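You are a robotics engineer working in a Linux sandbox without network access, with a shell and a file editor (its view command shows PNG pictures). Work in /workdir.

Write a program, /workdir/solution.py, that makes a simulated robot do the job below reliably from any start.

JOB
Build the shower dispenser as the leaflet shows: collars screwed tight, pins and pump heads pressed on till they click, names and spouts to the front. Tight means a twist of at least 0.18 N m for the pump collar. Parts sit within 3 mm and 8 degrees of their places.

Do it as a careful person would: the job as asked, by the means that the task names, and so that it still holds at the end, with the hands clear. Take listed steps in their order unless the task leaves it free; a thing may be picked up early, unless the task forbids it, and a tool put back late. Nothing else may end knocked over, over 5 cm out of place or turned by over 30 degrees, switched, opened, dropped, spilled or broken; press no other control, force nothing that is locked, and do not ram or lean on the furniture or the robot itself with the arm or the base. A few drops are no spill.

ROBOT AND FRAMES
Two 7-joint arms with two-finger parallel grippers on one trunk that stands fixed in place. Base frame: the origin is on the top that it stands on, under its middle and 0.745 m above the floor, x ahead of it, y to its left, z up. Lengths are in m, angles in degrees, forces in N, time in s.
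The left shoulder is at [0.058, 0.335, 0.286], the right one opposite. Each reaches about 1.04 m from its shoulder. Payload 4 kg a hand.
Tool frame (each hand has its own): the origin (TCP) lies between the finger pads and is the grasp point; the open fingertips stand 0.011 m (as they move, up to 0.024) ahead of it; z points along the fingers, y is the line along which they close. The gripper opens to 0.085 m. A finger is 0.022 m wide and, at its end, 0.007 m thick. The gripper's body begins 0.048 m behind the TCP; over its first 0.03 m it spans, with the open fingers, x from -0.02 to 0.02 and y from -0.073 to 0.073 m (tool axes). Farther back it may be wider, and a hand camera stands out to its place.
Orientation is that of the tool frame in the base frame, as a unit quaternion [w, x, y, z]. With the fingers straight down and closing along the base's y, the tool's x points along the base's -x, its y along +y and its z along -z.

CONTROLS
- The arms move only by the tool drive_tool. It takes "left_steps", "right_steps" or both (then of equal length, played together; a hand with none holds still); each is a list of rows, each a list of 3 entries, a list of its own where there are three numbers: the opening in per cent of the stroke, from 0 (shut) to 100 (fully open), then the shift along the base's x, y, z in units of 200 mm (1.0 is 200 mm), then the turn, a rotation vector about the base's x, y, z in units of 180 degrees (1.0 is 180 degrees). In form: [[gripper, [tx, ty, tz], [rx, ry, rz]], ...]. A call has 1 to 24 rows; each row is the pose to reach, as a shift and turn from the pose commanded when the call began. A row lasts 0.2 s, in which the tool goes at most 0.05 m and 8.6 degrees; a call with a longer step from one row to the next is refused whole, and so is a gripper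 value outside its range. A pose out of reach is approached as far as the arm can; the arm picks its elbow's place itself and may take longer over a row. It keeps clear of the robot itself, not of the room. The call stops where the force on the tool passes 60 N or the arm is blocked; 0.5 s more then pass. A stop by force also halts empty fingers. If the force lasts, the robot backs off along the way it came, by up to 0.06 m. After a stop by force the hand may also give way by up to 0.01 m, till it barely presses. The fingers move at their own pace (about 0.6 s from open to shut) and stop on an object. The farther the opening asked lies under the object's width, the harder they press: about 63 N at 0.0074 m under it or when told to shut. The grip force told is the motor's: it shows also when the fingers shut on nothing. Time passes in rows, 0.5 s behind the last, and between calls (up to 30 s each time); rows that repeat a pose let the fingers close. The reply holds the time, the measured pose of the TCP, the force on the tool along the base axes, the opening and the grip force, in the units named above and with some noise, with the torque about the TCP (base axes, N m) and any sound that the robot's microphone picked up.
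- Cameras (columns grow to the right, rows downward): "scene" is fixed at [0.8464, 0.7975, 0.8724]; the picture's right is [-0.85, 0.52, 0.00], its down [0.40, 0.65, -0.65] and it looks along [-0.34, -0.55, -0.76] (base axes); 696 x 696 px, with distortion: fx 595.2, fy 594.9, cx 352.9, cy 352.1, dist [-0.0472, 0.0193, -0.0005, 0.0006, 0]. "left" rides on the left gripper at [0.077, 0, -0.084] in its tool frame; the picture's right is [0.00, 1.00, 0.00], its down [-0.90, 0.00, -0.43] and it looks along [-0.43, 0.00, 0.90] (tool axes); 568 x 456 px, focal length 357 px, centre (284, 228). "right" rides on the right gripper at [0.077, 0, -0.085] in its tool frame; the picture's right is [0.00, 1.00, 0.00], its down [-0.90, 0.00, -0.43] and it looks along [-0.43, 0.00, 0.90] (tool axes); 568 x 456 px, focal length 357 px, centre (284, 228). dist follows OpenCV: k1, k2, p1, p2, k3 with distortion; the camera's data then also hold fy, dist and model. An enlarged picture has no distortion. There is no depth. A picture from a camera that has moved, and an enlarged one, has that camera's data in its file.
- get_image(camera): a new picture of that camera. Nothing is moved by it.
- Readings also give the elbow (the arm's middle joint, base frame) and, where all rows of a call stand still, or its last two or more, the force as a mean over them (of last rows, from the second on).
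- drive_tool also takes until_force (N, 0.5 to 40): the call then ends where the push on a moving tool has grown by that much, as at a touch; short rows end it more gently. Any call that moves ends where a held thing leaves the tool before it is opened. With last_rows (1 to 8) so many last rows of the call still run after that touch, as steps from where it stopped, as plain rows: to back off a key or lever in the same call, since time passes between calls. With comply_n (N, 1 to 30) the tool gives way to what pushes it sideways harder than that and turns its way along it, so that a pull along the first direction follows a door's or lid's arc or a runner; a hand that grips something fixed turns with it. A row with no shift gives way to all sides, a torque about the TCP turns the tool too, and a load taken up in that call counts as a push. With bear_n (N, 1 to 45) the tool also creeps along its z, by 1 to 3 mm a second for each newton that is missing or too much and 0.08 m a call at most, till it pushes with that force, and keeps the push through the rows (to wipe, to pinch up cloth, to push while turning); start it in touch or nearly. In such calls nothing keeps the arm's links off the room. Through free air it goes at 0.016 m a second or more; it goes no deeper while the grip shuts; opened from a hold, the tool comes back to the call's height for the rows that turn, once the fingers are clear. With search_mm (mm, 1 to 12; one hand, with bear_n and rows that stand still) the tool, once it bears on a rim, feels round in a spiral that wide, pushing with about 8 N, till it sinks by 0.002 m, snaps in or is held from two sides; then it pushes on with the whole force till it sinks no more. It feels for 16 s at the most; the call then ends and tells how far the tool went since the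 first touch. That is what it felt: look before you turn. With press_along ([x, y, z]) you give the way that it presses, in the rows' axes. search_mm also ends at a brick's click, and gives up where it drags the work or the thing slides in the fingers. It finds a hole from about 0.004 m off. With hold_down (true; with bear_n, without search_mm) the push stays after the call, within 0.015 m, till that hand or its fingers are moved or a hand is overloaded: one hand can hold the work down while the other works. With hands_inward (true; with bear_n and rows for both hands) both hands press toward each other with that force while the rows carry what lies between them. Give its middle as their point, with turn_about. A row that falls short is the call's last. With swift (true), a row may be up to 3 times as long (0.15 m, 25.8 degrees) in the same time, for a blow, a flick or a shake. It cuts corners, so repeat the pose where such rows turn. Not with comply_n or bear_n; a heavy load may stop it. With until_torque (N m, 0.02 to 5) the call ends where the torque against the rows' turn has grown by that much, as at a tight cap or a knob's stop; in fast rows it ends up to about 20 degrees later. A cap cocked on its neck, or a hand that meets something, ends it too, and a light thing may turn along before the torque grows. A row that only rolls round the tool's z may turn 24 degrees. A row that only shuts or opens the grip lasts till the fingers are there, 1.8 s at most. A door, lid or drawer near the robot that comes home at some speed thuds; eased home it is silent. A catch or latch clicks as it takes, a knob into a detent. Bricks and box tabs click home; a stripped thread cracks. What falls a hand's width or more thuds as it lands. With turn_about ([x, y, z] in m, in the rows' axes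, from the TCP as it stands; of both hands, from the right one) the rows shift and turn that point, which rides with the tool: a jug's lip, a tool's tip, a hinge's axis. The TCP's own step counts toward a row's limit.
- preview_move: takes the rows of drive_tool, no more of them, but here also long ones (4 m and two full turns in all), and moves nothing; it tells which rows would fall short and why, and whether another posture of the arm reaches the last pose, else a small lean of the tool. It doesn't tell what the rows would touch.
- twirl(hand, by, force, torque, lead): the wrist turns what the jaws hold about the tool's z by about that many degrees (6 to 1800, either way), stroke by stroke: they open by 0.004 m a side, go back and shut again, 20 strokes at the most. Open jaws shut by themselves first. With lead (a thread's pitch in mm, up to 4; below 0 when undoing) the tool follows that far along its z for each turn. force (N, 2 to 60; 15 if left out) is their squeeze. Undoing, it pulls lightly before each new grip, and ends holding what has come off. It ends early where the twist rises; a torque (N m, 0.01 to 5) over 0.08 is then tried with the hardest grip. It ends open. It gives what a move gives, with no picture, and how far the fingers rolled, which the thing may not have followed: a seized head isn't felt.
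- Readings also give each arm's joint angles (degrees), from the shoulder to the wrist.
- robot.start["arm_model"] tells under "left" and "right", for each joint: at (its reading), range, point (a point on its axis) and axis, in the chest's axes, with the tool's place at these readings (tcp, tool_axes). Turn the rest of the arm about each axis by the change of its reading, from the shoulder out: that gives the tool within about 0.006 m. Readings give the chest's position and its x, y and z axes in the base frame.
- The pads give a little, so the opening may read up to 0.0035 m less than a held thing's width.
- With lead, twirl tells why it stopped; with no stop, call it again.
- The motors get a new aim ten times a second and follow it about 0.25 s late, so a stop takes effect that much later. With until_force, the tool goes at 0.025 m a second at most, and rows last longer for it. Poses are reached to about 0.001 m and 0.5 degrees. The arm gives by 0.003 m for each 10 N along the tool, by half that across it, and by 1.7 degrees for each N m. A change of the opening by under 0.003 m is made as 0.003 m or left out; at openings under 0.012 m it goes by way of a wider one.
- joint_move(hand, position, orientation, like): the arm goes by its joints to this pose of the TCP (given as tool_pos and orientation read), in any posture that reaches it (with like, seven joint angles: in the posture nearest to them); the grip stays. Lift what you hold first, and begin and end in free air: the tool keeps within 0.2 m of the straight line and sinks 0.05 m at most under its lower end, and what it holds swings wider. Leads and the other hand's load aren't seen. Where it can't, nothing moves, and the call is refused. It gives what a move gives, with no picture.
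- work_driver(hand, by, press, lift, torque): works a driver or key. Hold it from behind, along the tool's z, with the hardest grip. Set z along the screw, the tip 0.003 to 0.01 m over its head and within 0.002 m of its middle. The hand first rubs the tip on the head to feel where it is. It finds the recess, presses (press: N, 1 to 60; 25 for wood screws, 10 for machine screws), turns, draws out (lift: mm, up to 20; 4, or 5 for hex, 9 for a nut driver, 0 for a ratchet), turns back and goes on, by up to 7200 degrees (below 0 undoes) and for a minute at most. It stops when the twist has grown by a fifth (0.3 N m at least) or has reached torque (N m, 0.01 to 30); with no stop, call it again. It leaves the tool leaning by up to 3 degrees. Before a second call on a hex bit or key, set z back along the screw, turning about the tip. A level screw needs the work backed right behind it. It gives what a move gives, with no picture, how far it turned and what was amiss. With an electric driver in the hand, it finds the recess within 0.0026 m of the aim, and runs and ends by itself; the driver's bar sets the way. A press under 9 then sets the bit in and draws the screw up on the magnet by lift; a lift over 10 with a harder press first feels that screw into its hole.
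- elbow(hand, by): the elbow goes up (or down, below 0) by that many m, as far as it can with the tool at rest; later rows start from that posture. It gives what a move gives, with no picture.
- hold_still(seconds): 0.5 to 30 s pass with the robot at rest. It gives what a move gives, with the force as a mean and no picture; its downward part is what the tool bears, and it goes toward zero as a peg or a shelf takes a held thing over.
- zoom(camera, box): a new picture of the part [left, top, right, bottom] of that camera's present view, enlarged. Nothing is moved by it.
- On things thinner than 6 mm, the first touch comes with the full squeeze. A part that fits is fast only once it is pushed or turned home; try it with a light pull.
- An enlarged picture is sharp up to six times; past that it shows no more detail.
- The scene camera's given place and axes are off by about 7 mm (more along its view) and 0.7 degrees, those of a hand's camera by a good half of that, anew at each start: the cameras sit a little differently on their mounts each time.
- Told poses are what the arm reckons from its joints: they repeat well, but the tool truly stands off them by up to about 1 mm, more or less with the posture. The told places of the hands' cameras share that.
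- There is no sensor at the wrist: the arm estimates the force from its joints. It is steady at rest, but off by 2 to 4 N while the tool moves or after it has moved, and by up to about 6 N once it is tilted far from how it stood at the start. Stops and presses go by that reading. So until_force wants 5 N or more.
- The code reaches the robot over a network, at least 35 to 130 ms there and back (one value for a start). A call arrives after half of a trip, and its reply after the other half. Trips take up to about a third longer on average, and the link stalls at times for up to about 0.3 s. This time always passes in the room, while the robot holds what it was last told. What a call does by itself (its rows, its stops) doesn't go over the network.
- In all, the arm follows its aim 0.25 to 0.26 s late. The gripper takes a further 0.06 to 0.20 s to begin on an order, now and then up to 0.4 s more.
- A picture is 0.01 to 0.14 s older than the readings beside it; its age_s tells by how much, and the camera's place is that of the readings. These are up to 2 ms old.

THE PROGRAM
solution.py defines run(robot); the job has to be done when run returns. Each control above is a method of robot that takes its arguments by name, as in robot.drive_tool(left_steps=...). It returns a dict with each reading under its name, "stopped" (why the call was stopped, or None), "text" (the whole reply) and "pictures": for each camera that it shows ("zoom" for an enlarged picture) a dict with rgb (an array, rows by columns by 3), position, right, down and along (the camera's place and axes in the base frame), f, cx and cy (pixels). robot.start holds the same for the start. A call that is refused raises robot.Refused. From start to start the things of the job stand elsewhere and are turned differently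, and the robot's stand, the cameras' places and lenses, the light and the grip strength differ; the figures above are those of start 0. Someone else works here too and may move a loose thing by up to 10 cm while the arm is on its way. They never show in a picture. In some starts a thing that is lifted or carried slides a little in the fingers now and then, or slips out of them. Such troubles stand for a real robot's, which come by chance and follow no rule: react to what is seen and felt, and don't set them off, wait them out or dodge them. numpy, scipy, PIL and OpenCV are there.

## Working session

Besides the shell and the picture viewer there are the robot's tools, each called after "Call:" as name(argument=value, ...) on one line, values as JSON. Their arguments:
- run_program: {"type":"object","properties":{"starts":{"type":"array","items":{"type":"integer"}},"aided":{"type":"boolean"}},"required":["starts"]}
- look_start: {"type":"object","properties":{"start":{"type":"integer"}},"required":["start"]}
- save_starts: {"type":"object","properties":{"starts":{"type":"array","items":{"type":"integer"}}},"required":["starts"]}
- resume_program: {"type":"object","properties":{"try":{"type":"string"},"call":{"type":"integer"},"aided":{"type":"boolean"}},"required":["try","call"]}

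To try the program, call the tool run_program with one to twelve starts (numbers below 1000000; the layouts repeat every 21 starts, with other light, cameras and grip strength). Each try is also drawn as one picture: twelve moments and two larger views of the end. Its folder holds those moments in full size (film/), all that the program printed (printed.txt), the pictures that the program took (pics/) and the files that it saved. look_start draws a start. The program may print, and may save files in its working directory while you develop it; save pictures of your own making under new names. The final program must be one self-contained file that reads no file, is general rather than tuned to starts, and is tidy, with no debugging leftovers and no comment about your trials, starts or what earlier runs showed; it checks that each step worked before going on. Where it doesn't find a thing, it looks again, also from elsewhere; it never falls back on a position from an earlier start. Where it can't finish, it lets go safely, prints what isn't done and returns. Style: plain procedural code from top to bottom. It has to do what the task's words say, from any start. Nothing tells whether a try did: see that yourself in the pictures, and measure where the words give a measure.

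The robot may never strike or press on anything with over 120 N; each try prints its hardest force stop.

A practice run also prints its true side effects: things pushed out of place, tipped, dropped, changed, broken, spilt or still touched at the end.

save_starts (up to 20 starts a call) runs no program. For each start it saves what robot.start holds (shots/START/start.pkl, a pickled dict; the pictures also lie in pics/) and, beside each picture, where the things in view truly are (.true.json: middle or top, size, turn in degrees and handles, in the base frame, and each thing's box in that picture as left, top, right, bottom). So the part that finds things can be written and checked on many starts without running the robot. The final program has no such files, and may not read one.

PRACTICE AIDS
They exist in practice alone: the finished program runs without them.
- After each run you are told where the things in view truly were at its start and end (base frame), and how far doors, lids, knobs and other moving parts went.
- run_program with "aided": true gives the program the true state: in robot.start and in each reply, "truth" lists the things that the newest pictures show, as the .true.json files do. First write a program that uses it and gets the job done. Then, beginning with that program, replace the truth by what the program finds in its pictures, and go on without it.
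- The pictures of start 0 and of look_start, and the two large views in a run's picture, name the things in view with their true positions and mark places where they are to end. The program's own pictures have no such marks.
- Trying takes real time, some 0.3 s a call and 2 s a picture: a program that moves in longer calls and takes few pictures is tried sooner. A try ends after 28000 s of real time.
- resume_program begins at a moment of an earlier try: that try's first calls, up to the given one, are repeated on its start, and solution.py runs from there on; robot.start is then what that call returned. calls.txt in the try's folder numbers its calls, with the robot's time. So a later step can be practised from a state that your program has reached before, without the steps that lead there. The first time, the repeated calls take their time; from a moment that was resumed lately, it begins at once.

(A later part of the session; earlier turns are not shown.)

```bash
cd /workdir && cat dev/p6_look.py dev/p7_plan.py
```

```text
# ---------------------------------------------------------------- looking

LENSES = {}
CERTAIN, SURE, LIKELY = 0.8, 0.72, 0.55


def lens(name):
    """A camera's whole view as the camera stands now, without a new picture."""
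    return dict(LENSES[name], told=tool(name) @ MOUNT) if name in HANDS else LENSES[name]


def snap(name, points=None):
    """A new picture without distortion: the part of the view round the points, or all of it."""
    if not STATE['steady']:
        command('hold_still', seconds=0.5)
    whole = lens(name)
    size = np.array(whole['rgb'].shape[1::-1], float)
    middle, half = size / 2, size / 2
    if points is not None:
        pixels = np.clip(project(whole, points), 0, size)
        half = size / 2 * np.clip((np.ptp(pixels, axis=0) / size).max() + 0.04, 1 / 6, 1)
        middle = np.clip((pixels.min(0) + pixels.max(0)) / 2, half, size - half)
    window = np.r_[middle - half, middle + half].round().astype(int).tolist()
    view = as_view(command('zoom', camera=name, box=window)['pictures']['zoom'], name)
    if name in HANDS:
        view['tool'] = frame(tool(name)[:3, 3], view['told'][:3, :3] @ MOUNT[:3, :3].T)
        view.update(told=view['tool'] @ MOUNT, blockers=[(fingers(width(name)), view['tool'])])
    else:
        view['blockers'] = arm_solids('left') + arm_solids('right') + robot_feet()
    if 'mat' in FIXED:
        h, w = view['rgb'].shape[:2]
        pixels = lattice(range(6, w, 12), range(6, h, 12))
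        ground = on_level(view, pixels, MAT_TOP + 1)
        bare = depth_in(MAT['solids'][0], apply(inverse(FIXED['mat'][1]), ground) - [0, 0, 3]) > 0
        view['mat'] = pixels[bare & ~covered(view, ground, standing())]
    return view


def around(body, T, margin=6):
    """The corners of a box round a shape."""
    return apply(T, corners(body, margin))


def correct_eye(view, seen, true):
    """Set a camera's mount right by a thing that it saw at one pose and that truly has another."""
    EYES[view['name']] = inverse(view['told']) @ true @ inverse(seen) @ camera(view)


def calibrate(hand):
    """Find how a hand's camera sits, from where it sees the finger pads at three openings."""
    pairs = []
    for opening in (30, 58, STROKE):
        set_opening(hand, opening)
        shown = pads(width(hand))
        view = snap(hand, around(shown, tool(hand), 5))
        pairs.append((dict(view, blockers=[]), pads(width(hand))))
    T = view['tool']
    shifts = lattice(np.arange(-12, 13), np.arange(-12, 13), np.arange(-12, 13, 2)) @ camera(view)[:3, :3].T
    scores = sum(scan(shot, shown, T, shifts, 0.8) for shot, shown in pairs[1:])
    trials = [fit(pairs, shift(*shifts[k]) @ T, (8, 8, 8, 0.5, 0.5, 0.5), (1.5, 1.2, 1, 0.6, 0.4), prior=T) for k in np.argsort(-scores)[:8]]
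    seen, share, _ = fit(pairs, max(trials, key=lambda t: t[1])[0], (8, 8, 8, 1, 1, 1), (1, 0.7, 0.5, 0.4, 0.3, 0.3, 0.3), prior=T)
    correct_eye(view, seen, T)
    return share > 0.55


def viewpoints(hand, point, distance, leans=(20, 0, 35)):
    """Tool poses from which the hand's camera looks at a point, the easiest to reach first."""
    world, found = obstacles(hand), []
    for lean, yaw in itertools.product(leans, range(0, 360, 30)):
        T = shift(*point) @ turn('z', yaw) @ DOWN @ turn('y', lean) @ inverse(MOUNT @ shift(0, 0, distance))
        q, cost = postures(hand, T)
        if len(q) and clearance(np.vstack([placed(hand_cloud(STROKE)[::3], [T]), arm_cloud(hand, q[0])]), world) > 15:
            if not covered(dict(name=hand, told=T @ MOUNT, blockers=[]), np.array([point]) + [0, 0, 30], [FIXED['leaflet']])[0]:
                found.append((cost[0] + np.abs(q[0] - joints(hand)).max() / 100 + leans.index(lean) * 0.7, T))
    return [T for _, T in sorted(found, key=lambda f: f[0])]


def look_from(point, distance, skip=0, leans=(20, 0, 35)):
    """Bring a hand's camera over a point, passing over the easiest views if told to. Gives the hand, or None."""
    for hand in sorted(HANDS, key=lambda h: abs(np.linalg.norm(ARMS[h]['shoulder'][:2] - point[:2]) - 450) - 150 * (h == STATE['busy'])):
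        poses = viewpoints(hand, point, distance, leans)
        for T in (poses[skip:] + poses[:skip])[:3]:
            if use(hand) and travel(hand, T):
                return hand
    return None


def use(hand):
    """Make a hand the working one, and park the other."""
    STATE['busy'] = hand
    return park(HANDS[hand == 'left'])


def levelled(T):
    return shift(T[0, 3], T[1, 3], MAT_TOP) @ turn('z', heading(T[:, 0]))


def set_base(T):
    WORK[:] = T
    FIXED['base'] = BASE['solids'] + STOPS, T


WORK = np.eye(4)


def find_workplace():
    """Find the mat, the dispenser's base and the leaflet, and set the scene camera right by the base."""
    view = snap('scene')
    score, mat = search(view, MAT, 'mat', shift(0, 0, MAT_TOP), range(0, 180, 3), np.array([400.0, 0]), 550)
    if score < 0.5:
        return False
    mat = fit([(view, MAT)], mat, (30, 30, 0, 0, 0, 5), (15, 10, 6, 4, 3))[0]
    near = snap('scene', around(MAT, mat, 0) * [0.6, 0.6, 1] + apply(mat, MAT['core']) * [0.4, 0.4, 0])
    tries = []
    for way in (mat, mat @ shift(*MAT['core']) @ turn('z', 180) @ shift(*-MAT['core'])):
        T = search(near, BASE, 'paper', shift(0, 0, MAT_TOP), heading(way[:, 0]) + np.arange(-12, 13, 4), apply(way, BASE['core']), 60)[1]
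        if T is not None:
            T = fit([(near, BASE)], T, (9, 9, 0, 0, 0, 3), (4, 3, 2, 2, 1.5, 1))[0]
            tries.append((agreement(near, BASE, 'paper', T)[0], way, T))
    score, mat, seen = max(tries, key=lambda t: t[0], default=(0, None, None))
    if score < LIKELY:
        return False
    close = snap('scene', around(BASE, seen))
    seen = fit([(close, BASE)], align(close, BASE, seen, 1.2, (-1, 0, 1)), (9, 9, 20, 1, 1, 2), (2, 2, 1.5, 1.2, 1, 0.7, 0.5, 0.5))[0]
    set_base(seen)
    FIXED['mat'] = MAT['solids'], mat
    if not find_leaflet(view):
        return False
    for attempt in range(3):
        hand = look_from(apply(WORK, BASE['core']), 300, 3 * attempt)
        if hand:
            above = snap(hand, around(BASE, WORK, 25))
            T = search(above, BASE, 'paper', shift(0, 0, MAT_TOP), heading(WORK[:, 0]) + np.arange(-4, 5, 2), apply(WORK, BASE['core']), 45)[1]
            if T is not None:
                T = align(above, BASE, align(above, BASE, T, 2, (-2, -1, 0, 1, 2)), 0.8, (-0.5, 0, 0.5))
                T = fit([(above, BASE)], T, (9, 9, 2, 0.1, 0.1, 3), (2, 1.5, 1.2, 1, 0.7, 0.5, 0.4))[0]
                if agreement(above, BASE, 'paper', T)[0] > LIKELY:
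                    break
    else:
        return False
    set_base(levelled(T))
    correct_eye(close, seen, WORK)
    mat = shift(*(WORK @ inverse(seen) @ mat)[:2, 3], MAT_TOP) @ turn('z', heading(WORK[:, 0]))
    FIXED['mat'] = MAT['solids'], fit([(view, MAT)], mat, (20, 20, 0, 0, 0, 3), (12, 8, 5, 3, 2))[0]
    return find_leaflet(view)


def find_leaflet(view):
    FIXED.pop('leaflet', None)
    score, T = search(view, LEAFLET, 'paper', LEANING, heading(WORK[:, 0]) + np.arange(-24, 25, 2), apply(WORK, [-200, 0, 0]), 140)
    if score < 0.5:
        return False
    FIXED['leaflet'] = [box(-14, 3, -214, 214, -5, 302)], fit([(view, LEAFLET)], T, (20, 20, 0, 0, 0, 5), (10, 7, 5, 4, 3))[0]
    return True


def headings(part, way, step=7.5):
    """The turns about the vertical under which a part that lies in this way looks different."""
    if abs(way['pose'][2, 2]) < 0.99:
        return np.arange(0, 360, step)
    return np.arange(0, 360 / part['turns'], step) if part['turns'] else [0]


def colour_of(part, way):
    return 'wood' if way['by_holder'] else part['colour']


def refine(view, part, way, T, others):
    """Fit a part that lies in the given way to a view, from near its pose. Gives how well it agrees, and the pose."""
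    body = way['body']
    size = np.linalg.norm(body['hi'] - body['lo'])
    yaws = np.arange(-4, 5) * np.clip(200 / size, 1, 2) if len(headings(part, way)) > 1 else (0,)
    T = align(view, body, T, max(size / 220, 0.5), yaws, others)
    lean = 4 if part['turns'] == 0 and abs(T[2, 2]) < 0.9 else 0.2
    T = fit([(view, body)], T, (5, 5, 0.4, lean, lean, 8), (1.6, 1.2, 0.9, 0.6, 0.4), others)[0]
    score, shown = agreement(view, body, colour_of(part, way), T, others)
    return score * ramp(shown, 0.15, 0.62), T


def recognise(part, view, spot, radius):
    """How a part lies that a view shows within radius of a spot: how well it agrees, the way of lying, and the pose."""
    others, best, pixel = standing(part), (0.0, None, None), project(view, spot)
    cloud, step = part_cloud(part), 2.5 if part['turns'] == 2 else 7.5
    for way, level in itertools.product(part['rests'], (MAT_TOP, 0.0)):
        pose = raised(way['pose'], level)
        centre = on_level(view, pixel, apply(pose, part['core'])[2]) + (apply(pose, way['body']['core']) - apply(pose, part['core']))
        if level in [support(centre + d) for d in radius * lattice(SIDES, SIDES, [0])]:
            score, T = search(view, way['body'], colour_of(part, way), pose, headings(part, way, step), centre, radius, others, 120)
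            if score > 0.35:
                score, T = refine(view, part, way, T, others)
                score -= 0.04 * (way is not part['rests'][0]) + 0.2 * (level > support(apply(T, part['core'])))
                if score > best[0] and clearance(placed(cloud, [T]), others) > -4:
                    best = score, way, T
    return best


def read_label(part, view, T):
    """Of the four poses in which a name plate fills the same room as at T, the one that has its label where the view shows it."""
    eye, options = camera(view)[:3, 3], []
    before = WORK if part['pose'] is None else part['pose']
    for flip in (np.eye(4), turn('z', 180), turn('x', 180), turn('y', 180)):
        U = T @ shift(0, 0, 15) @ flip @ shift(0, 0, -15)
        facing = unit(apply(inverse(U), eye) - [0, 0, 15])[0]
        points = lattice([2.9 * np.sign(facing)], range(-15, 16, 2), LABEL_ROWS + [30 - z for z in LABEL_ROWS])
        pixels = project(view, apply(U, points))
        shown = in_picture(view, pixels) & ~covered(view, apply(U, points), standing(part) + [part['holder']] * bool(part['holder']))
        wrong = np.abs(1 - sample(likeness(view, part['colour']), pixels) - (facing > 0) * (points[:, 2] > 15))
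        options.append((ramp(abs(facing), 0.15, 0.35) * np.mean(wrong * shown) + gap(U, before)[1] / 2000, U))
    return min(options, key=lambda option: option[0])[1]


def put_down(part, way, T, view=None):
    """Note that a part lies at T."""
    if way and way['holder']:
        part['holder'] = way['holder'], T
    part.update(pose=read_label(part, view, T) if view and part['kind'] == 'plate' else T, rest=way)


def seek(part, view, spots, least=SURE):
    """Search a view for a part round the spots, and make sure of it in an enlarged picture."""
    others, best, tried = standing(part), (least, None), []
    size = np.linalg.norm(part['body']['hi'] - part['body']['lo'])
    spots = spots[in_picture(view, project(view, spots), -view['f'] * 80 / camera(view)[2, 3])]
    for way in part['rests']:
        hits = [search(view, way['body'], colour_of(part, way), raised(way['pose'], support(c)), headings(part, way), c, TILE / 2, others) for c in spots]
        for score, T in sorted(hits, key=lambda h: -h[0])[:5]:
            if score < 0.42:
                break
            core = apply(T, part['core'])
            if all(np.linalg.norm(core - c) > 0.2 * size for c in tried) and refine(view, part, way, T, others)[0] > 0.4:
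                tried.append(core)
                close = snap(view['name'], around(way['body'], T, 20))
                best = max(best, recognise(part, close, core, min(0.4 * size, 30)) + (close,), key=lambda b: b[0])
                if best[0] > CERTAIN:
                    break
        if best[0] > CERTAIN:
            break
    if best[1] is not None:
        put_down(part, *best[1:])
    return best[1] is not None


TILE = 110.0


def tiles():
    """Spots that cover the mat, and spots that cover the table round it."""
    spots = WORK[:3, 3] + TILE * lattice(range(-7, 8), range(-7, 8), [0])
    outside = -depth_in(MAT['solids'][0], apply(inverse(FIXED['mat'][1]), spots))
    return spots[outside < 70], spots[(outside >= 70) & (outside < 290)]


def survey(parts):
    """Look for the parts with the scene camera, the big ones first."""
    if park('left') and park('right'):
        view = snap('scene', apply(WORK, lattice((-250, 220), (-560, 420), [0])))
        for spots in tiles():
            for part in sorted(parts, key=lambda p: -np.prod(p['body']['hi'] - p['body']['lo']) * (1 + 9 * (p['kind'] == 'bottle'))):
                if part['pose'] is None:
                    seek(part, view, spots)
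# ---------------------------------------------------------------- planning

HOVER = 70.0
LET_GO = 4.5
PAD_SPOTS = ((0, 99, 0), (0, 2.5, 1.5), (7, 4, 1.2), (-7, 4, 1.2), (9.5, 1.3, 3), (-9.5, 1.3, 3))
GRASPS = {}
PLANNED = {}


def grasps(part):
    """All the ways to hold a part: the tool's poses and the fingertips' corners in the part's frame, the widths and the costs."""
    if part['kind'] not in GRASPS:
        rows = []
        for (point, yaw, across, depth), flip, tilt, (aside, deepest, extra) in itertools.product(part['grips'], (0, 180), range(-180, 180, 15), PAD_SPOTS):
            G = shift(*point) @ turn('z', yaw + flip) @ DOWN @ turn('y', tilt) @ shift(aside, 0, min(depth, deepest) - fingertip(across))
            tips = apply(G, lattice((-11, 11), (-across / 2, across / 2), [fingertip(across)]))
            out_of_view = 1.2 * (apply(inverse(G), corners(part['body']))[:, 0].max() > 80)
            rows.append((G, tips, across, extra + out_of_view + np.linalg.norm(point - part['core']) / 25 + across / 30))
        GRASPS[part['kind']] = [np.array(column) for column in zip(*rows)]
    return GRASPS[part['kind']]


def once(function, T, *arguments):
    """Work a thing out for a tool pose only once while a plan is made."""
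    key = (function, (T[:3].round(2) + 0.0).tobytes()) + tuple(a for a in arguments if isinstance(a, (str, float)))
    if key not in PLANNED:
        PLANNED[key] = function(T, *arguments)
    return PLANNED[key]


def hand_room(T, across, opening, world):
    """The least room for a hand that comes to T along its fingers and closes there from opening to across."""
    there = np.vstack([hand_cloud(opening), hand_cloud(across + 2)[::2]])
    least = clearance(placed(there, [T]), world, 5.0)
    if least < 0:
        return least
    return min(least, clearance(placed(hand_cloud(opening)[::2], [T @ shift(0, 0, -back) for back in (12, 35, HOVER)]), world, 5.0))


def way_in(T, across, world):
    """How wide to open for a grasp, and what the lack of room costs; None where there is no room."""
    options = []
    for spare in (16, 10, 6):
        least = hand_room(T, across, across + spare, world)
        if least > 0.35:
            options.append((1.5 / (0.5 + least) + 8 / spare, across + spare))
        if least > 0.9 or least < -6:
            break
    return min(options, default=None)


def release_height(T, across, drop, world):
    """How far over the pose T the hand has room to let go; None where that is more than drop."""
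    height = 0.0
    while height <= drop:
        least = hand_room(raised(T, height), across, across + LET_GO, world)
        if least > 0.45:
            return height
        height += max(0.8 - least, 0.7)
    return None


def arm_cost(T, hand, world):
    """What the easiest posture costs in which the arm reaches T and keeps clear."""
    other = [([rod(55, 0, 720, *ARMS[HANDS[hand == 'left']]['shoulder'][:2])], np.eye(4))]
    for q, cost in itertools.islice(zip(*postures(hand, T)), 8):
        if clearance(arm_cloud(hand, q), world + other, 1.0) > 0:
            return cost + 0.3 * np.abs(q - joints(hand)).max() / 90
    return np.inf


def lift_height(part):
    """How far a part has to rise to be out of its holder, or out of the dispenser."""
    if part['rest'] is None:
        return part['entry'] + 15
    return 15 + max([s['hi'][2] - part['body']['lo'][2] for s in part['rest']['holder']] + [10])


def goals_at(part, T, way=None):
    """The poses that leave a part the same as at T; way is how it lies there, None in its place."""
    limits = dict(entry=10, drop=2.0, lean=77) if way else {key: part[key] for key in ('entry', 'drop', 'lean')}
    return [dict(limits, pose=T @ turn('z', yaw), way=way) for yaw in np.arange(0, 360, 360 / (part['turns'] or 12))]


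def landing(part, hand, G, across, goal, world):
    """What it costs to put a part that is held by G at a goal, and how high over it to let go."""
    T = goal['pose'] @ G
    height = once(release_height, T, float(across), float(goal['drop']), world)
    if height is None:
        return np.inf, None
    return height / 8 + max(once(arm_cost, raised(T, up), hand, world) for up in (0, goal['entry'] + 35)), height


def best_leg(part, T, lift, goals, world, bound=np.inf):
    """The cheapest way, under the bound, to take a part that lies at T to one of the goals; None if there is none."""
    G, tips, across, price = grasps(part)
    upward = T[2, :3] @ G[:, :3, :3]
    usable = np.flatnonzero((upward[:, 2] < -0.22) & (np.abs(upward[:, 1]) < 0.6)
                            & (apply(T, tips)[..., 2].min(1) > support(apply(T, part['core'])) + 0.3))
    ends = np.array([goal['pose'][2, :3] for goal in goals]) @ G[usable, :3, :3]
    leans = [np.degrees(np.arccos(np.clip(-z, -1, 1))) for z in (upward[usable, 2:], ends[..., 2])]
    plain = price[usable, None] + sum(lean / 20 + (lean / 45) ** 2 for lean in leans)
    plain[(leans[1] > goals[0]['lean']) | (np.abs(ends[..., 1]) > 0.15)] = np.inf
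    best, with_part = None, world + [(part['body']['solids'], T)]
    for row, column in zip(*np.unravel_index(np.argsort(plain, axis=None), plain.shape)):
        i, goal = usable[row], goals[column]
        if plain[row, column] + 0.8 >= bound:
            break
        hold = T @ G[i]
        opening = once(way_in, hold, float(across[i]), with_part)
        for hand in HANDS * (opening is not None):
            cost = plain[row, column] + opening[0] + (hand != STATE['busy']) + 6 * ((hand, i) in part['failed'])
            if cost < bound:
                cost += max(once(arm_cost, pose, hand, world) for pose in (hold, hold @ shift(0, 0, -HOVER), raised(hold, lift)))
            if cost < bound:
                more, height = landing(part, hand, G[i], across[i], goal, world)
                if cost + more < bound:
                    bound = cost + more
                    best = dict(cost=bound, hand=hand, index=i, G=G[i], across=across[i], opening=opening[1], goal=goal, height=height)
    return best


def free_spots(world, count=2):
    """Places on the mat that have the most room round them."""
    spots = apply(FIXED['mat'][1], lattice(range(-20, 170, 25), range(-330, 331, 30), [0]))
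    things = [thing for thing in world if thing is not FIXED['mat'] and thing is not TABLE]
    worth = np.array([clearance(np.column_stack([p + [[0, 0, 5], [0, 0, 40]], [0, 0]]), things, 95.0) for p in spots])
    worth -= 0.04 * np.linalg.norm(spots - WORK[:3, 3], axis=1)
    chosen = []
    for _ in range(count):
        chosen.append(spots[worth.argmax()])
        worth[np.linalg.norm(spots - chosen[-1], axis=1) < 130] = -1e3
    return chosen


def stopovers(part, world):
    """Poses on the mat in which a part could be put down on its way, each with its way of lying."""
    cloud, things = part_cloud(part), [thing for thing in world if thing is not FIXED['mat'] and thing is not TABLE]
    for spot, way in itertools.product(free_spots(world), part['rests']):
        if not way['holder'] and not way.get('rare'):
            core = apply(way['pose'], part['core'])
            for yaw in headings(part, way)[::4]:
                T = shift(*spot) @ turn('z', yaw + heading(WORK[:, 0])) @ shift(-core[0], -core[1], 0) @ way['pose']
                points = placed(cloud, [T])
                if clearance(points, things) > 6 and all(support(p) for p in points[::40, :3]):
                    yield T, way


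def plan(part):
    """The next leg of a part's way: straight to its place, or else to a stopover from which it can go on."""
    PLANNED.clear()
    world, home, lift = surroundings(part), goals_at(part, WORK @ part['place']), lift_height(part)
    best = best_leg(part, part['pose'], lift, home, world)
    bound = best['cost'] - 8 if best else np.inf
    for T, way in stopovers(part, world) if bound > 8 else ():
        first = best_leg(part, part['pose'], lift, goals_at(part, T, way), world, bound - 3)
        if first:
            second = best_leg(part, T, 25, home, world, bound - first['cost'])
            cost = first['cost'] + (second['cost'] if second else 40 + angle(T[:3, 2], [0, 0, 1]) / 3)
            if cost < bound:
                best, bound = first, cost
    return best
```

```bash
cd /workdir && cat dev/p8_work.py dev/p9_run.py
```

```text
# ---------------------------------------------------------------- picking up

def step_aside(hand):
    """Move the hand a little to the side, for a second view. Tells whether there was room."""
    start, world = ARMS[hand]['aim'], obstacles(hand)
    options = [raised(start @ shift(0, 45 * side, 0), 12) for side in SIDES]
    rooms = [way_room(hand, joints(hand), settle(hand, joints(hand)[None], T)[0], hand_cloud(width(hand))[::3], world) for T in options]
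    return max(rooms) > 5 and not glide(hand, options[int(np.argmax(rooms))])


def locate(part, views, shifts, slack):
    """Fit a part freely to the views, from the best of the shifts from its noted pose. Gives how well it agrees, and the pose."""
    others, body, best = standing(part), part['body'], (0.0, None)
    scores = np.mean([scan(view, body, part['pose'], shifts, slack, others) for view in views], 0) - 0.004 / slack * np.linalg.norm(shifts * [1, 1, 0.2], axis=1)
    for _ in range(3):
        start = shifts[scores.argmax()]
        scores[np.linalg.norm(shifts - start, axis=1) < 4 * slack] = -1
        T = fit([(view, body) for view in views], shift(*start) @ part['pose'], (2, 2, 3, 3, 3, 4), slack * np.array([3, 2.4, 2]), others)[0]
        T = fit([(view, body) for view in views], T, (2, 2, 3, 3, 3, 4), (1, 0.7, 0.5, 0.4, 0.3), others)[0]
        colour = 'paper' if part['colour'] == 'black' else part['colour']
        score = np.mean([agreement(view, body, colour, T, others)[0] for view in views])
        if score > best[0] + 0.02:
            best = score, T
    return best


def measure(part, hand):
    """Look from two sides at a part that is in the dispenser and note its pose. Tells whether it was seen there."""
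    wide, views = snap(hand, around(BASE, WORK)), [snap(hand, around(part['body'], part['pose'], 15))]
    if step_aside(hand):
        views.append(snap(hand, around(part['body'], part['pose'], 15)))
    sight_base([wide] + views)
    near, heights = np.arange(-2, 2.1, 0.5), np.arange(-2, min(part['entry'], 30) + 3) - offset(part)[2]
    score, T = locate(part, views, lattice(near, near, heights), 0.5)
    if score < CERTAIN:
        far = lattice(range(-10, 11, 2), range(-44, 45, 2), heights[::2]) @ WORK[:3, :3].T
        score, T = max((score + 0.05, T), locate(part, views, far, 1.2), key=lambda found: found[0])
    log('measured', _s(T), score)
    if score > LIKELY:
        part['pose'] = T
    return score > LIKELY


def inspect(part, hand):
    """Look at a part from where the hand stands and note how it lies. Tells whether it is where it was thought to be."""
    before, way = part['pose'], part['rest']
    if way:
        view = snap(hand, around(part['body'], before, 22))
        score, T = refine(view, part, way, before, standing(part))
        if score < 0.86:
            score, way, T = max((score, way, T), recognise(part, view, apply(before, part['core']), 12), key=lambda found: found[0])
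        if score > SURE:
            put_down(part, way, T, view)
            return True
    else:
        here = ARMS[hand]['aim']
        seen = measure(part, hand)
        glide(hand, here)
        if seen:
            return True
    part['pose'] = None
    seek(part, snap(hand), before[:3, 3] + TILE * lattice((-1, 0, 1), (-1, 0, 1), [0]))
    if part['pose'] is None and way and score > LIKELY:
        put_down(part, way, T, view)
        return True
    return False


def find(part):
    """Look for a part that is not where it was: with the scene camera, then from above."""
    survey([part])
    for (skip, least), y in itertools.product(((0, SURE), (4, 0.62)), (0, -250, 250, -480, 480)):
        if part['pose'] is None:
            hand = look_from(apply(WORK, [50, y, 0]), 380, skip)
            if hand:
                view = snap(hand)
                any(seek(part, view, spots, least) for spots in tiles())
    return part['pose'] is not None


def open_to(hand, opening):
    if abs(opening - ARMS[hand]['opening']) > 2:
        set_opening(hand, opening)


def back_off(hand):
    """Draw the hand back along its fingers."""
    T = ARMS[hand]['aim']
    return glide(hand, T @ shift(0, 0, -20), 10) or glide(hand, T @ shift(0, 0, -HOVER))


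def come_over(part):
    """Plan a part's next leg, and bring the hand over the part till a close look bears the plan out. Gives the leg, or None."""
    seen = False
    for _ in range(6):
        leg = plan(part) if part['pose'] is not None or find(part) else None
        if leg is None:
            return None
        hand, hover = leg['hand'], part['pose'] @ leg['G'] @ shift(0, 0, -HOVER)
        far, turned = gap(tool(hand), hover)
        if seen and far < 15 and turned < 12:
            return leg
        open_to(hand, leg['opening'])
        arrived = use(hand) and travel(hand, hover)
        if not arrived:
            part['failed'].add((hand, leg['index']))
        seen = arrived and inspect(part, hand)
    return None


def holding(part, leg):
    return max(leg['across'] - part['squeeze'], 0) + 1 < width(leg['hand']) < leg['across'] + 3.5


def take(part, leg):
    """Grip a part and lift it. Tells whether the hand got hold of it."""
    hand, hold = leg['hand'], part['pose'] @ leg['G']
    open_to(hand, leg['opening'])
    glide(hand, hold @ shift(0, 0, -30), 20, until_force=10) or glide(hand, hold, 4.5, until_force=7)
    missed = apply(inverse(hold), tool(hand)[:3, 3])
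    if missed[2] > -1.5:
        set_opening(hand, leg['across'] - part['squeeze'])
        if holding(part, leg):
            leg['origin'] = goals_at(part, part['pose'], part['rest'] or part['rests'][0])
            T, lift = ARMS[hand]['aim'], lift_height(part)
            part.update(grip=shift(-missed[0], 0, -missed[2]) @ inverse(leg['G']), pose=None)
            glide(hand, raised(T, 12), 6) or glide(hand, raised(T, lift), 25)
            return True
        set_opening(hand, leg['opening'])
    part['failed'].add((hand, leg['index']))
    back_off(hand)
    return False


# ---------------------------------------------------------------- putting down

def held(part, view):
    return view['tool'] @ part['grip']


def look_in_hand(part, view):
    """See how a part sits in the fingers. Tells whether it is there."""
    body, axes, expected = part['body'], view['tool'], held(part, view)
    T = fit([(view, body)], expected, (1.5, 0.3, 0.5, 0.7, 1.5, 1), (1.5, 1.2, 0.8, 0.5, 0.3, 0.3), axes=axes)[0]
    score = agreement(view, body, part['colour'], T)[0]
    if score < SURE or gap(T, expected)[0] > 1.5:
        reach = 8 + int(0.3 * np.abs(apply(part['grip'], corners(body))[:, 0]).max())
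        shifts = lattice(range(-reach, reach + 1), [0], range(-10, 15)) @ axes[:3, :3].T
        pivot = axes @ shift(0, 0, 14)
        turned = [pivot @ turn('y', tilt) @ inverse(pivot) @ expected for tilt in range(-30, 31, 3)]
        scores = np.array([scan(view, body, U, shifts, 0.8) for U in turned]) - 0.04 / reach * np.linalg.norm(shifts, axis=1)
        for row in np.argsort(-scores.max(1))[:4]:
            U = shift(*shifts[scores[row].argmax()]) @ turned[row]
            U = fit([(view, body)], U, (3, 0.3, 3, 0.7, 4, 1), (1.5, 1.2, 0.8, 0.5, 0.3, 0.3), axes=axes)[0]
            agrees = agreement(view, body, part['colour'], U)[0] - 0.03
            if agrees > score:
                score, T = agrees, U
    if score > 0.4:
        part['grip'] = inverse(axes) @ T
    return score > 0.4


def sight_base(views, in_hand=()):
    """Note the pose of the dispenser, with all that sits in it, as a hand's camera sees it from where it stands."""
    others = [thing for thing in standing() if thing is not FIXED['base']] + list(in_hand)
    level, shifts = levelled(WORK), 0.5 * lattice(range(-7, 8), range(-7, 8), [0])
    scores = np.mean([scan(view, BASE, level, shifts, 0.5, others) for view in views], 0) - 0.01 * np.linalg.norm(shifts, axis=1)
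    T = fit([(view, BASE) for view in views], shift(*shifts[scores.argmax()]) @ level, (3, 3, 1.5, 0.15, 0.15, 1), (1.2, 1, 0.8, 0.6, 0.5, 0.4), others)[0]
    for part in PARTS:
        if part['pose'] is not None and part['rest'] is None:
            part['pose'] = T @ inverse(WORK) @ part['pose']
    set_base(T)


def sight_place(part, hand):
    """Look at a held part and at its place. Gives how the place is shifted by the part under it, or None if the held part is not seen."""
    below, mouth = part['onto'], raised(WORK @ part['place'], min(part['entry'], 30))
    wide = snap(hand, around(BASE, WORK))
    close = snap(hand, np.vstack([around(part['body'], tool(hand) @ part['grip']), around(part['body'], mouth)]))
    if not look_in_hand(part, close):
        return None
    in_hand = [(part['body']['solids'], held(part, close))]
    sight_base([wide, close], in_hand)
    if not below:
        return np.eye(4)
    others, top = standing(below) + in_hand, [0, 0, below['body']['hi'][2]]
    T = align(close, below['body'], below['pose'], 0.3, others=others)
    below['pose'] = fit([(close, below['body'])], T, (2, 2, 0.1, 0.2, 0.2, 0.5), (1, 0.7, 0.5, 0.4, 0.3), others)[0]
    return shift(*(apply(below['pose'], top) - apply(WORK @ below['place'], top))[:2], 0)


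def choose_goal(part, leg, keep=True):
    """Keep a leg's goal if the part can go there as it now sits in the fingers, or else choose a stopover. Tells whether there is one."""
    PLANNED.clear()
    world, G = surroundings(part), inverse(part['grip'])
    stops = (goal for T, way in stopovers(part, world) for goal in goals_at(part, T, way))
    for goals in ([leg['goal']] * keep, stops, leg['origin']):
        options = [(*landing(part, leg['hand'], G, leg['across'], goal, world), goal) for goal in goals if (goal['pose'] @ G)[2, 2] < -0.22]
        cost, height, goal = min(options, key=lambda o: o[0] + angle((o[2]['pose'] @ G)[:3, 2], [0, 0, -1]) / 20, default=(np.inf, 0, None))
        if cost < np.inf:
            leg.update(goal=goal, height=height)
            return True
    return False


def feel_round(hand):
    """Feel round for the way in, from where a held part bears on a rim."""
    drive(hand, [ARMS[hand]['aim']] * 2, bear_n=10, search_mm=3, press_along=[0, 0, -1])
    ARMS[hand]['aim'] = tool(hand)


def push_home(hand, most):
    """Push straight down from a touch, harder and harder up to most newtons. Tells whether a click was heard."""
    start, clicks = tool(hand), STATE['clicks']
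    for _ in range(16):
        lacking = most - STATE['reply'][hand + '_ft_force'][2]
        if lacking < 0 or STATE['clicks'] > clicks or tool(hand)[2, 3] < start[2, 3] - 18:
            break
        drift = (tool(hand) - start)[:2, 3]
        if glide(hand, shift(*-0.6 * drift, -np.clip(0.3 * lacking, 1.5, 4)) @ ARMS[hand]['aim']):
            break
    glide(hand, frame(np.r_[start[:2, 3], tool(hand)[2, 3]], start[:3, :3]))
    return STATE['clicks'] > clicks


def lower(part, leg, T, attempt):
    """Lower a held part till the tool is at T or the part stops. Tells whether it may be let go there."""
    hand, goal = leg['hand'], leg['goal']
    if glide(hand, raised(T, goal['entry'] + 6), 5, until_force=7) and tool(hand)[2, 3] > T[2, 3] + goal['entry'] + 8:
        return False
    glide(hand, raised(T, leg['height']), 4, until_force=7)
    if not goal['way'] and holding(part, leg):
        if tool(hand)[2, 3] - T[2, 3] > goal['drop'] + 1 + 5 * part['clicks'] * (not attempt):
            feel_round(hand)
        if part['clicks'] and tool(hand)[2, 3] - T[2, 3] < part['entry'] - 4 * (part['kind'] == 'pin') + 1:
            part['fast'] = push_home(hand, 50 if T[2, 2] < -0.95 else 14)
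    short = tool(hand)[2, 3] - T[2, 3]
    log('short', short)
    if short < leg['height'] - 1 and not part['clicks']:
        glide(hand, raised(ARMS[hand]['aim'], leg['height'] - short))
    return part['fast'] or holding(part, leg) and short < goal['drop'] + 1


def put(part, leg):
    """Carry a held part to its leg's goal, or else to a stopover, and let it go there. Tells whether that was done."""
    hand, tries = leg['hand'], 0
    for _ in range(10):
        goal = leg['goal']
        arrived = holding(part, leg) and travel(hand, raised(goal['pose'] @ inverse(part['grip']), goal['entry'] + 30), part)
        if not holding(part, leg):
            return False
        if arrived and not goal['way']:
            error = sight_place(part, hand)
        else:
            error = np.eye(4) if look_in_hand(part, snap(hand, around(part['body'], tool(hand) @ part['grip'], 15))) else None
        if not choose_goal(part, leg, tries < 4 or bool(goal['way'])):
            return False
        if arrived and error is not None and leg['goal'] is goal:
            T = error @ goal['pose'] @ inverse(part['grip'])
            if lower(part, leg, T, tries):
                set_opening(hand, leg['across'] + LET_GO)
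                back_off(hand)
                part['grip'] = None
                put_down(part, goal['way'], error @ goal['pose'])
                return True
            glide(hand, raised(T, goal['entry'] + 30), 15)
        tries += 1
    return False


# ---------------------------------------------------------------- checking and fastening

def offset(part):
    """How far a part is off its place, in the work frame."""
    return apply(inverse(WORK) @ part['pose'], part['core']) - apply(part['place'], part['core'])


def askew(part):
    """By how many degrees a part is turned or tilted from its place."""
    T = inverse(WORK) @ part['pose']
    turned = abs(wrap(heading(T[:, 0]) * part['turns'])) / max(part['turns'], 1)
    return max(turned, angle(T[:3, 2], [0, 0, 1]))


def come_upright(part, tips, opening):
    """Bring a hand with its fingers straight down over a part in the dispenser, and look at the part.

    Gives the hand and the pose that has the fingertips on the part's axis at the height tips over the mat, or None.
    """
    world, options = surroundings(part), []
    for hand, yaw in itertools.product(HANDS, range(0, 360, 30)):
        T = WORK @ shift(*part['place'][:2, 3], tips + fingertip(opening)) @ turn('z', yaw) @ DOWN
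        if hand_room(T, opening - 2, opening, world) > 0.5:
            cost = max(arm_cost(raised(T, up), hand, world) for up in (0, HOVER))
            options.append((cost + (hand != STATE['busy']) + gap(tool(hand), T)[1] / 200, hand, T))
    for cost, hand, T in sorted(options, key=lambda option: option[0])[:3]:
        open_to(hand, opening)
        if cost < np.inf and use(hand) and travel(hand, raised(T, HOVER)) and measure(part, hand):
            top = apply(part['pose'], [0, 0, part['body']['hi'][2]])
            T = frame(np.r_[top[:2], WORK[2, 3] + tips + fingertip(opening)], T[:3, :3])
            glide(hand, raised(T, HOVER - 15))
            return hand, T
    return None


def press(part):
    """Press a pin or a head home with the shut fingertips."""
    stance = come_upright(part, part['place'][2, 3] + part['body']['hi'][2], 0)
    if stance:
        hand, T = stance
        glide(hand, raised(T, offset(part)[2] + 8), 15)
        glide(hand, raised(T, -3), 4, until_force=7)
        part['fast'] = push_home(hand, 52) or tool(hand)[2, 3] < T[2, 3] + 1.5
        back_off(hand)


TWIST, LEAST_TWIST = 0.3, 0.23
PITCH = 3.0
SWEEP = 120


def roll_to(hand, place, wrist):
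    """Roll the upright tool till its last joint stands at the angle wrist, and bring it to the place."""
    start, by = ARMS[hand]['aim'], wrist - joints(hand)[6]
    count = int(abs(by) / 7) + 1
    shares = (np.arange(count) + 1) / count
    upright = (turn('z', heading(start[:, 0]) + 180) @ DOWN)[:3, :3]
    drive(hand, [frame(start[:3, 3] + k * (place - start[:3, 3]), upright) @ turn('z', k * by) for k in shares])


def tighten(part):
    """Screw a collar down till the twist has risen to TWIST, in strokes that keep the wrist far from its limits."""
    stance = come_upright(part, 108.7, 42)
    if stance:
        hand, T = stance
        high = offset(part)[2]
        roll_to(hand, ARMS[hand]['aim'][:3, 3], -SWEEP / 2)
        if not glide(hand, raised(frame(T[:3, 3], ARMS[hand]['aim'][:3, :3]), np.clip(high - 3, 0, 4)), 8, until_force=10):
            for _ in range(13):
                stopped = command('twirl', hand=hand, by=SWEEP, force=20, torque=TWIST, lead=PITCH)['stopped']
                ARMS[hand].update(aim=tool(hand), opening=width(hand))
                log('stroke', joints(hand), six(inverse(WORK) @ tool(hand)))
                if stopped:
                    slips_at = re.search(r'about ([0-9.]+) N m', stopped)
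                    part['fast'] = 'torque asked' in stopped or bool(slips_at) and float(slips_at[1]) >= LEAST_TWIST
                    break
                high -= PITCH * SWEEP / 360
                roll_to(hand, raised(T, np.clip(high - 3, 0, 4))[:3, 3], -SWEEP / 2)
        back_off(hand)
# ---------------------------------------------------------------- the job

def seated(part):
    """Whether a part sits in its place, or as far in as it goes before it is pressed or screwed home."""
    aside, high = np.linalg.norm(offset(part)[:2]), offset(part)[2]
    return aside < 2.7 and askew(part) < 6 and high < 2.7 + (part['rests_at'] + 6) * bool(part['rests_at']) * (not part['fast'])


def bring(part):
    """Take a part one leg of its way. Gives the hand if that has put it into the dispenser."""
    leg = come_over(part)
    if leg is None:
        raise RuntimeError('no way was found to take the ' + part['name'])
    if not take(part, leg):
        return None
    if not put(part, leg):
        if holding(part, leg):
            raise RuntimeError('the hand cannot put the %s down' % part['name'])
        part['grip'] = None
        return None
    return None if leg['goal']['way'] else leg['hand']


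def fit_part(part):
    """Bring a part to its place, fasten it and check it. Tells whether it is done."""
    for _ in range(10):
        hand = bring(part)
        if not hand:
            continue
        seen = part['kind'] == 'collar' or measure(part, hand)
        for _ in range(3):
            if seen and seated(part) and part['rests_at'] and not part['fast']:
                (press if part['clicks'] else tighten)(part)
                seen = measure(part, STATE['busy'])
        if seen and seated(part) and (part['fast'] or not part['rests_at']):
            return True
        if part['fast']:
            return False
    return False


def get_ready(robot):
    """Raise the arms, set the cameras right and find the dispenser and the parts. Tells whether that worked."""
    STATE.update(robot=robot, reply=robot.start, steady=False, busy='left', clicks=0)
    read_arms(robot.start)
    LENSES.update({name: as_view(picture, name) for name, picture in robot.start['pictures'].items()})
    PARTS[:] = kit()
    for hand in HANDS:
        glide(hand, raised(tool(hand), 430 - tool(hand)[2, 3]))
    for hand in HANDS:
        park(hand)
        calibrate(hand)
    if not find_workplace():
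        return False
    survey(PARTS)
    for part in PARTS:
        if part['pose'] is None:
            find(part)
    tubes = [dict(new_part('empty tube', 'tube', 'wood'), done=True) for part in PARTS if part['kind'] == 'pin' and not part['holder']]
    PARTS.extend(tubes)
    survey(tubes)
    return True


def run(robot):
    try:
        if get_ready(robot):
            for part in PARTS:
                part['done'] = part['done'] or fit_part(part)
                if not part['done']:
                    break
    except (robot.Refused, RuntimeError) as trouble:
        print('Stopped:', trouble)
    for hand in HANDS:
        park(hand)
    missing = [part['name'] for part in PARTS if not part['done']]
    print('Not done: ' + ', '.join(missing) if missing else 'The dispenser is built.')
```

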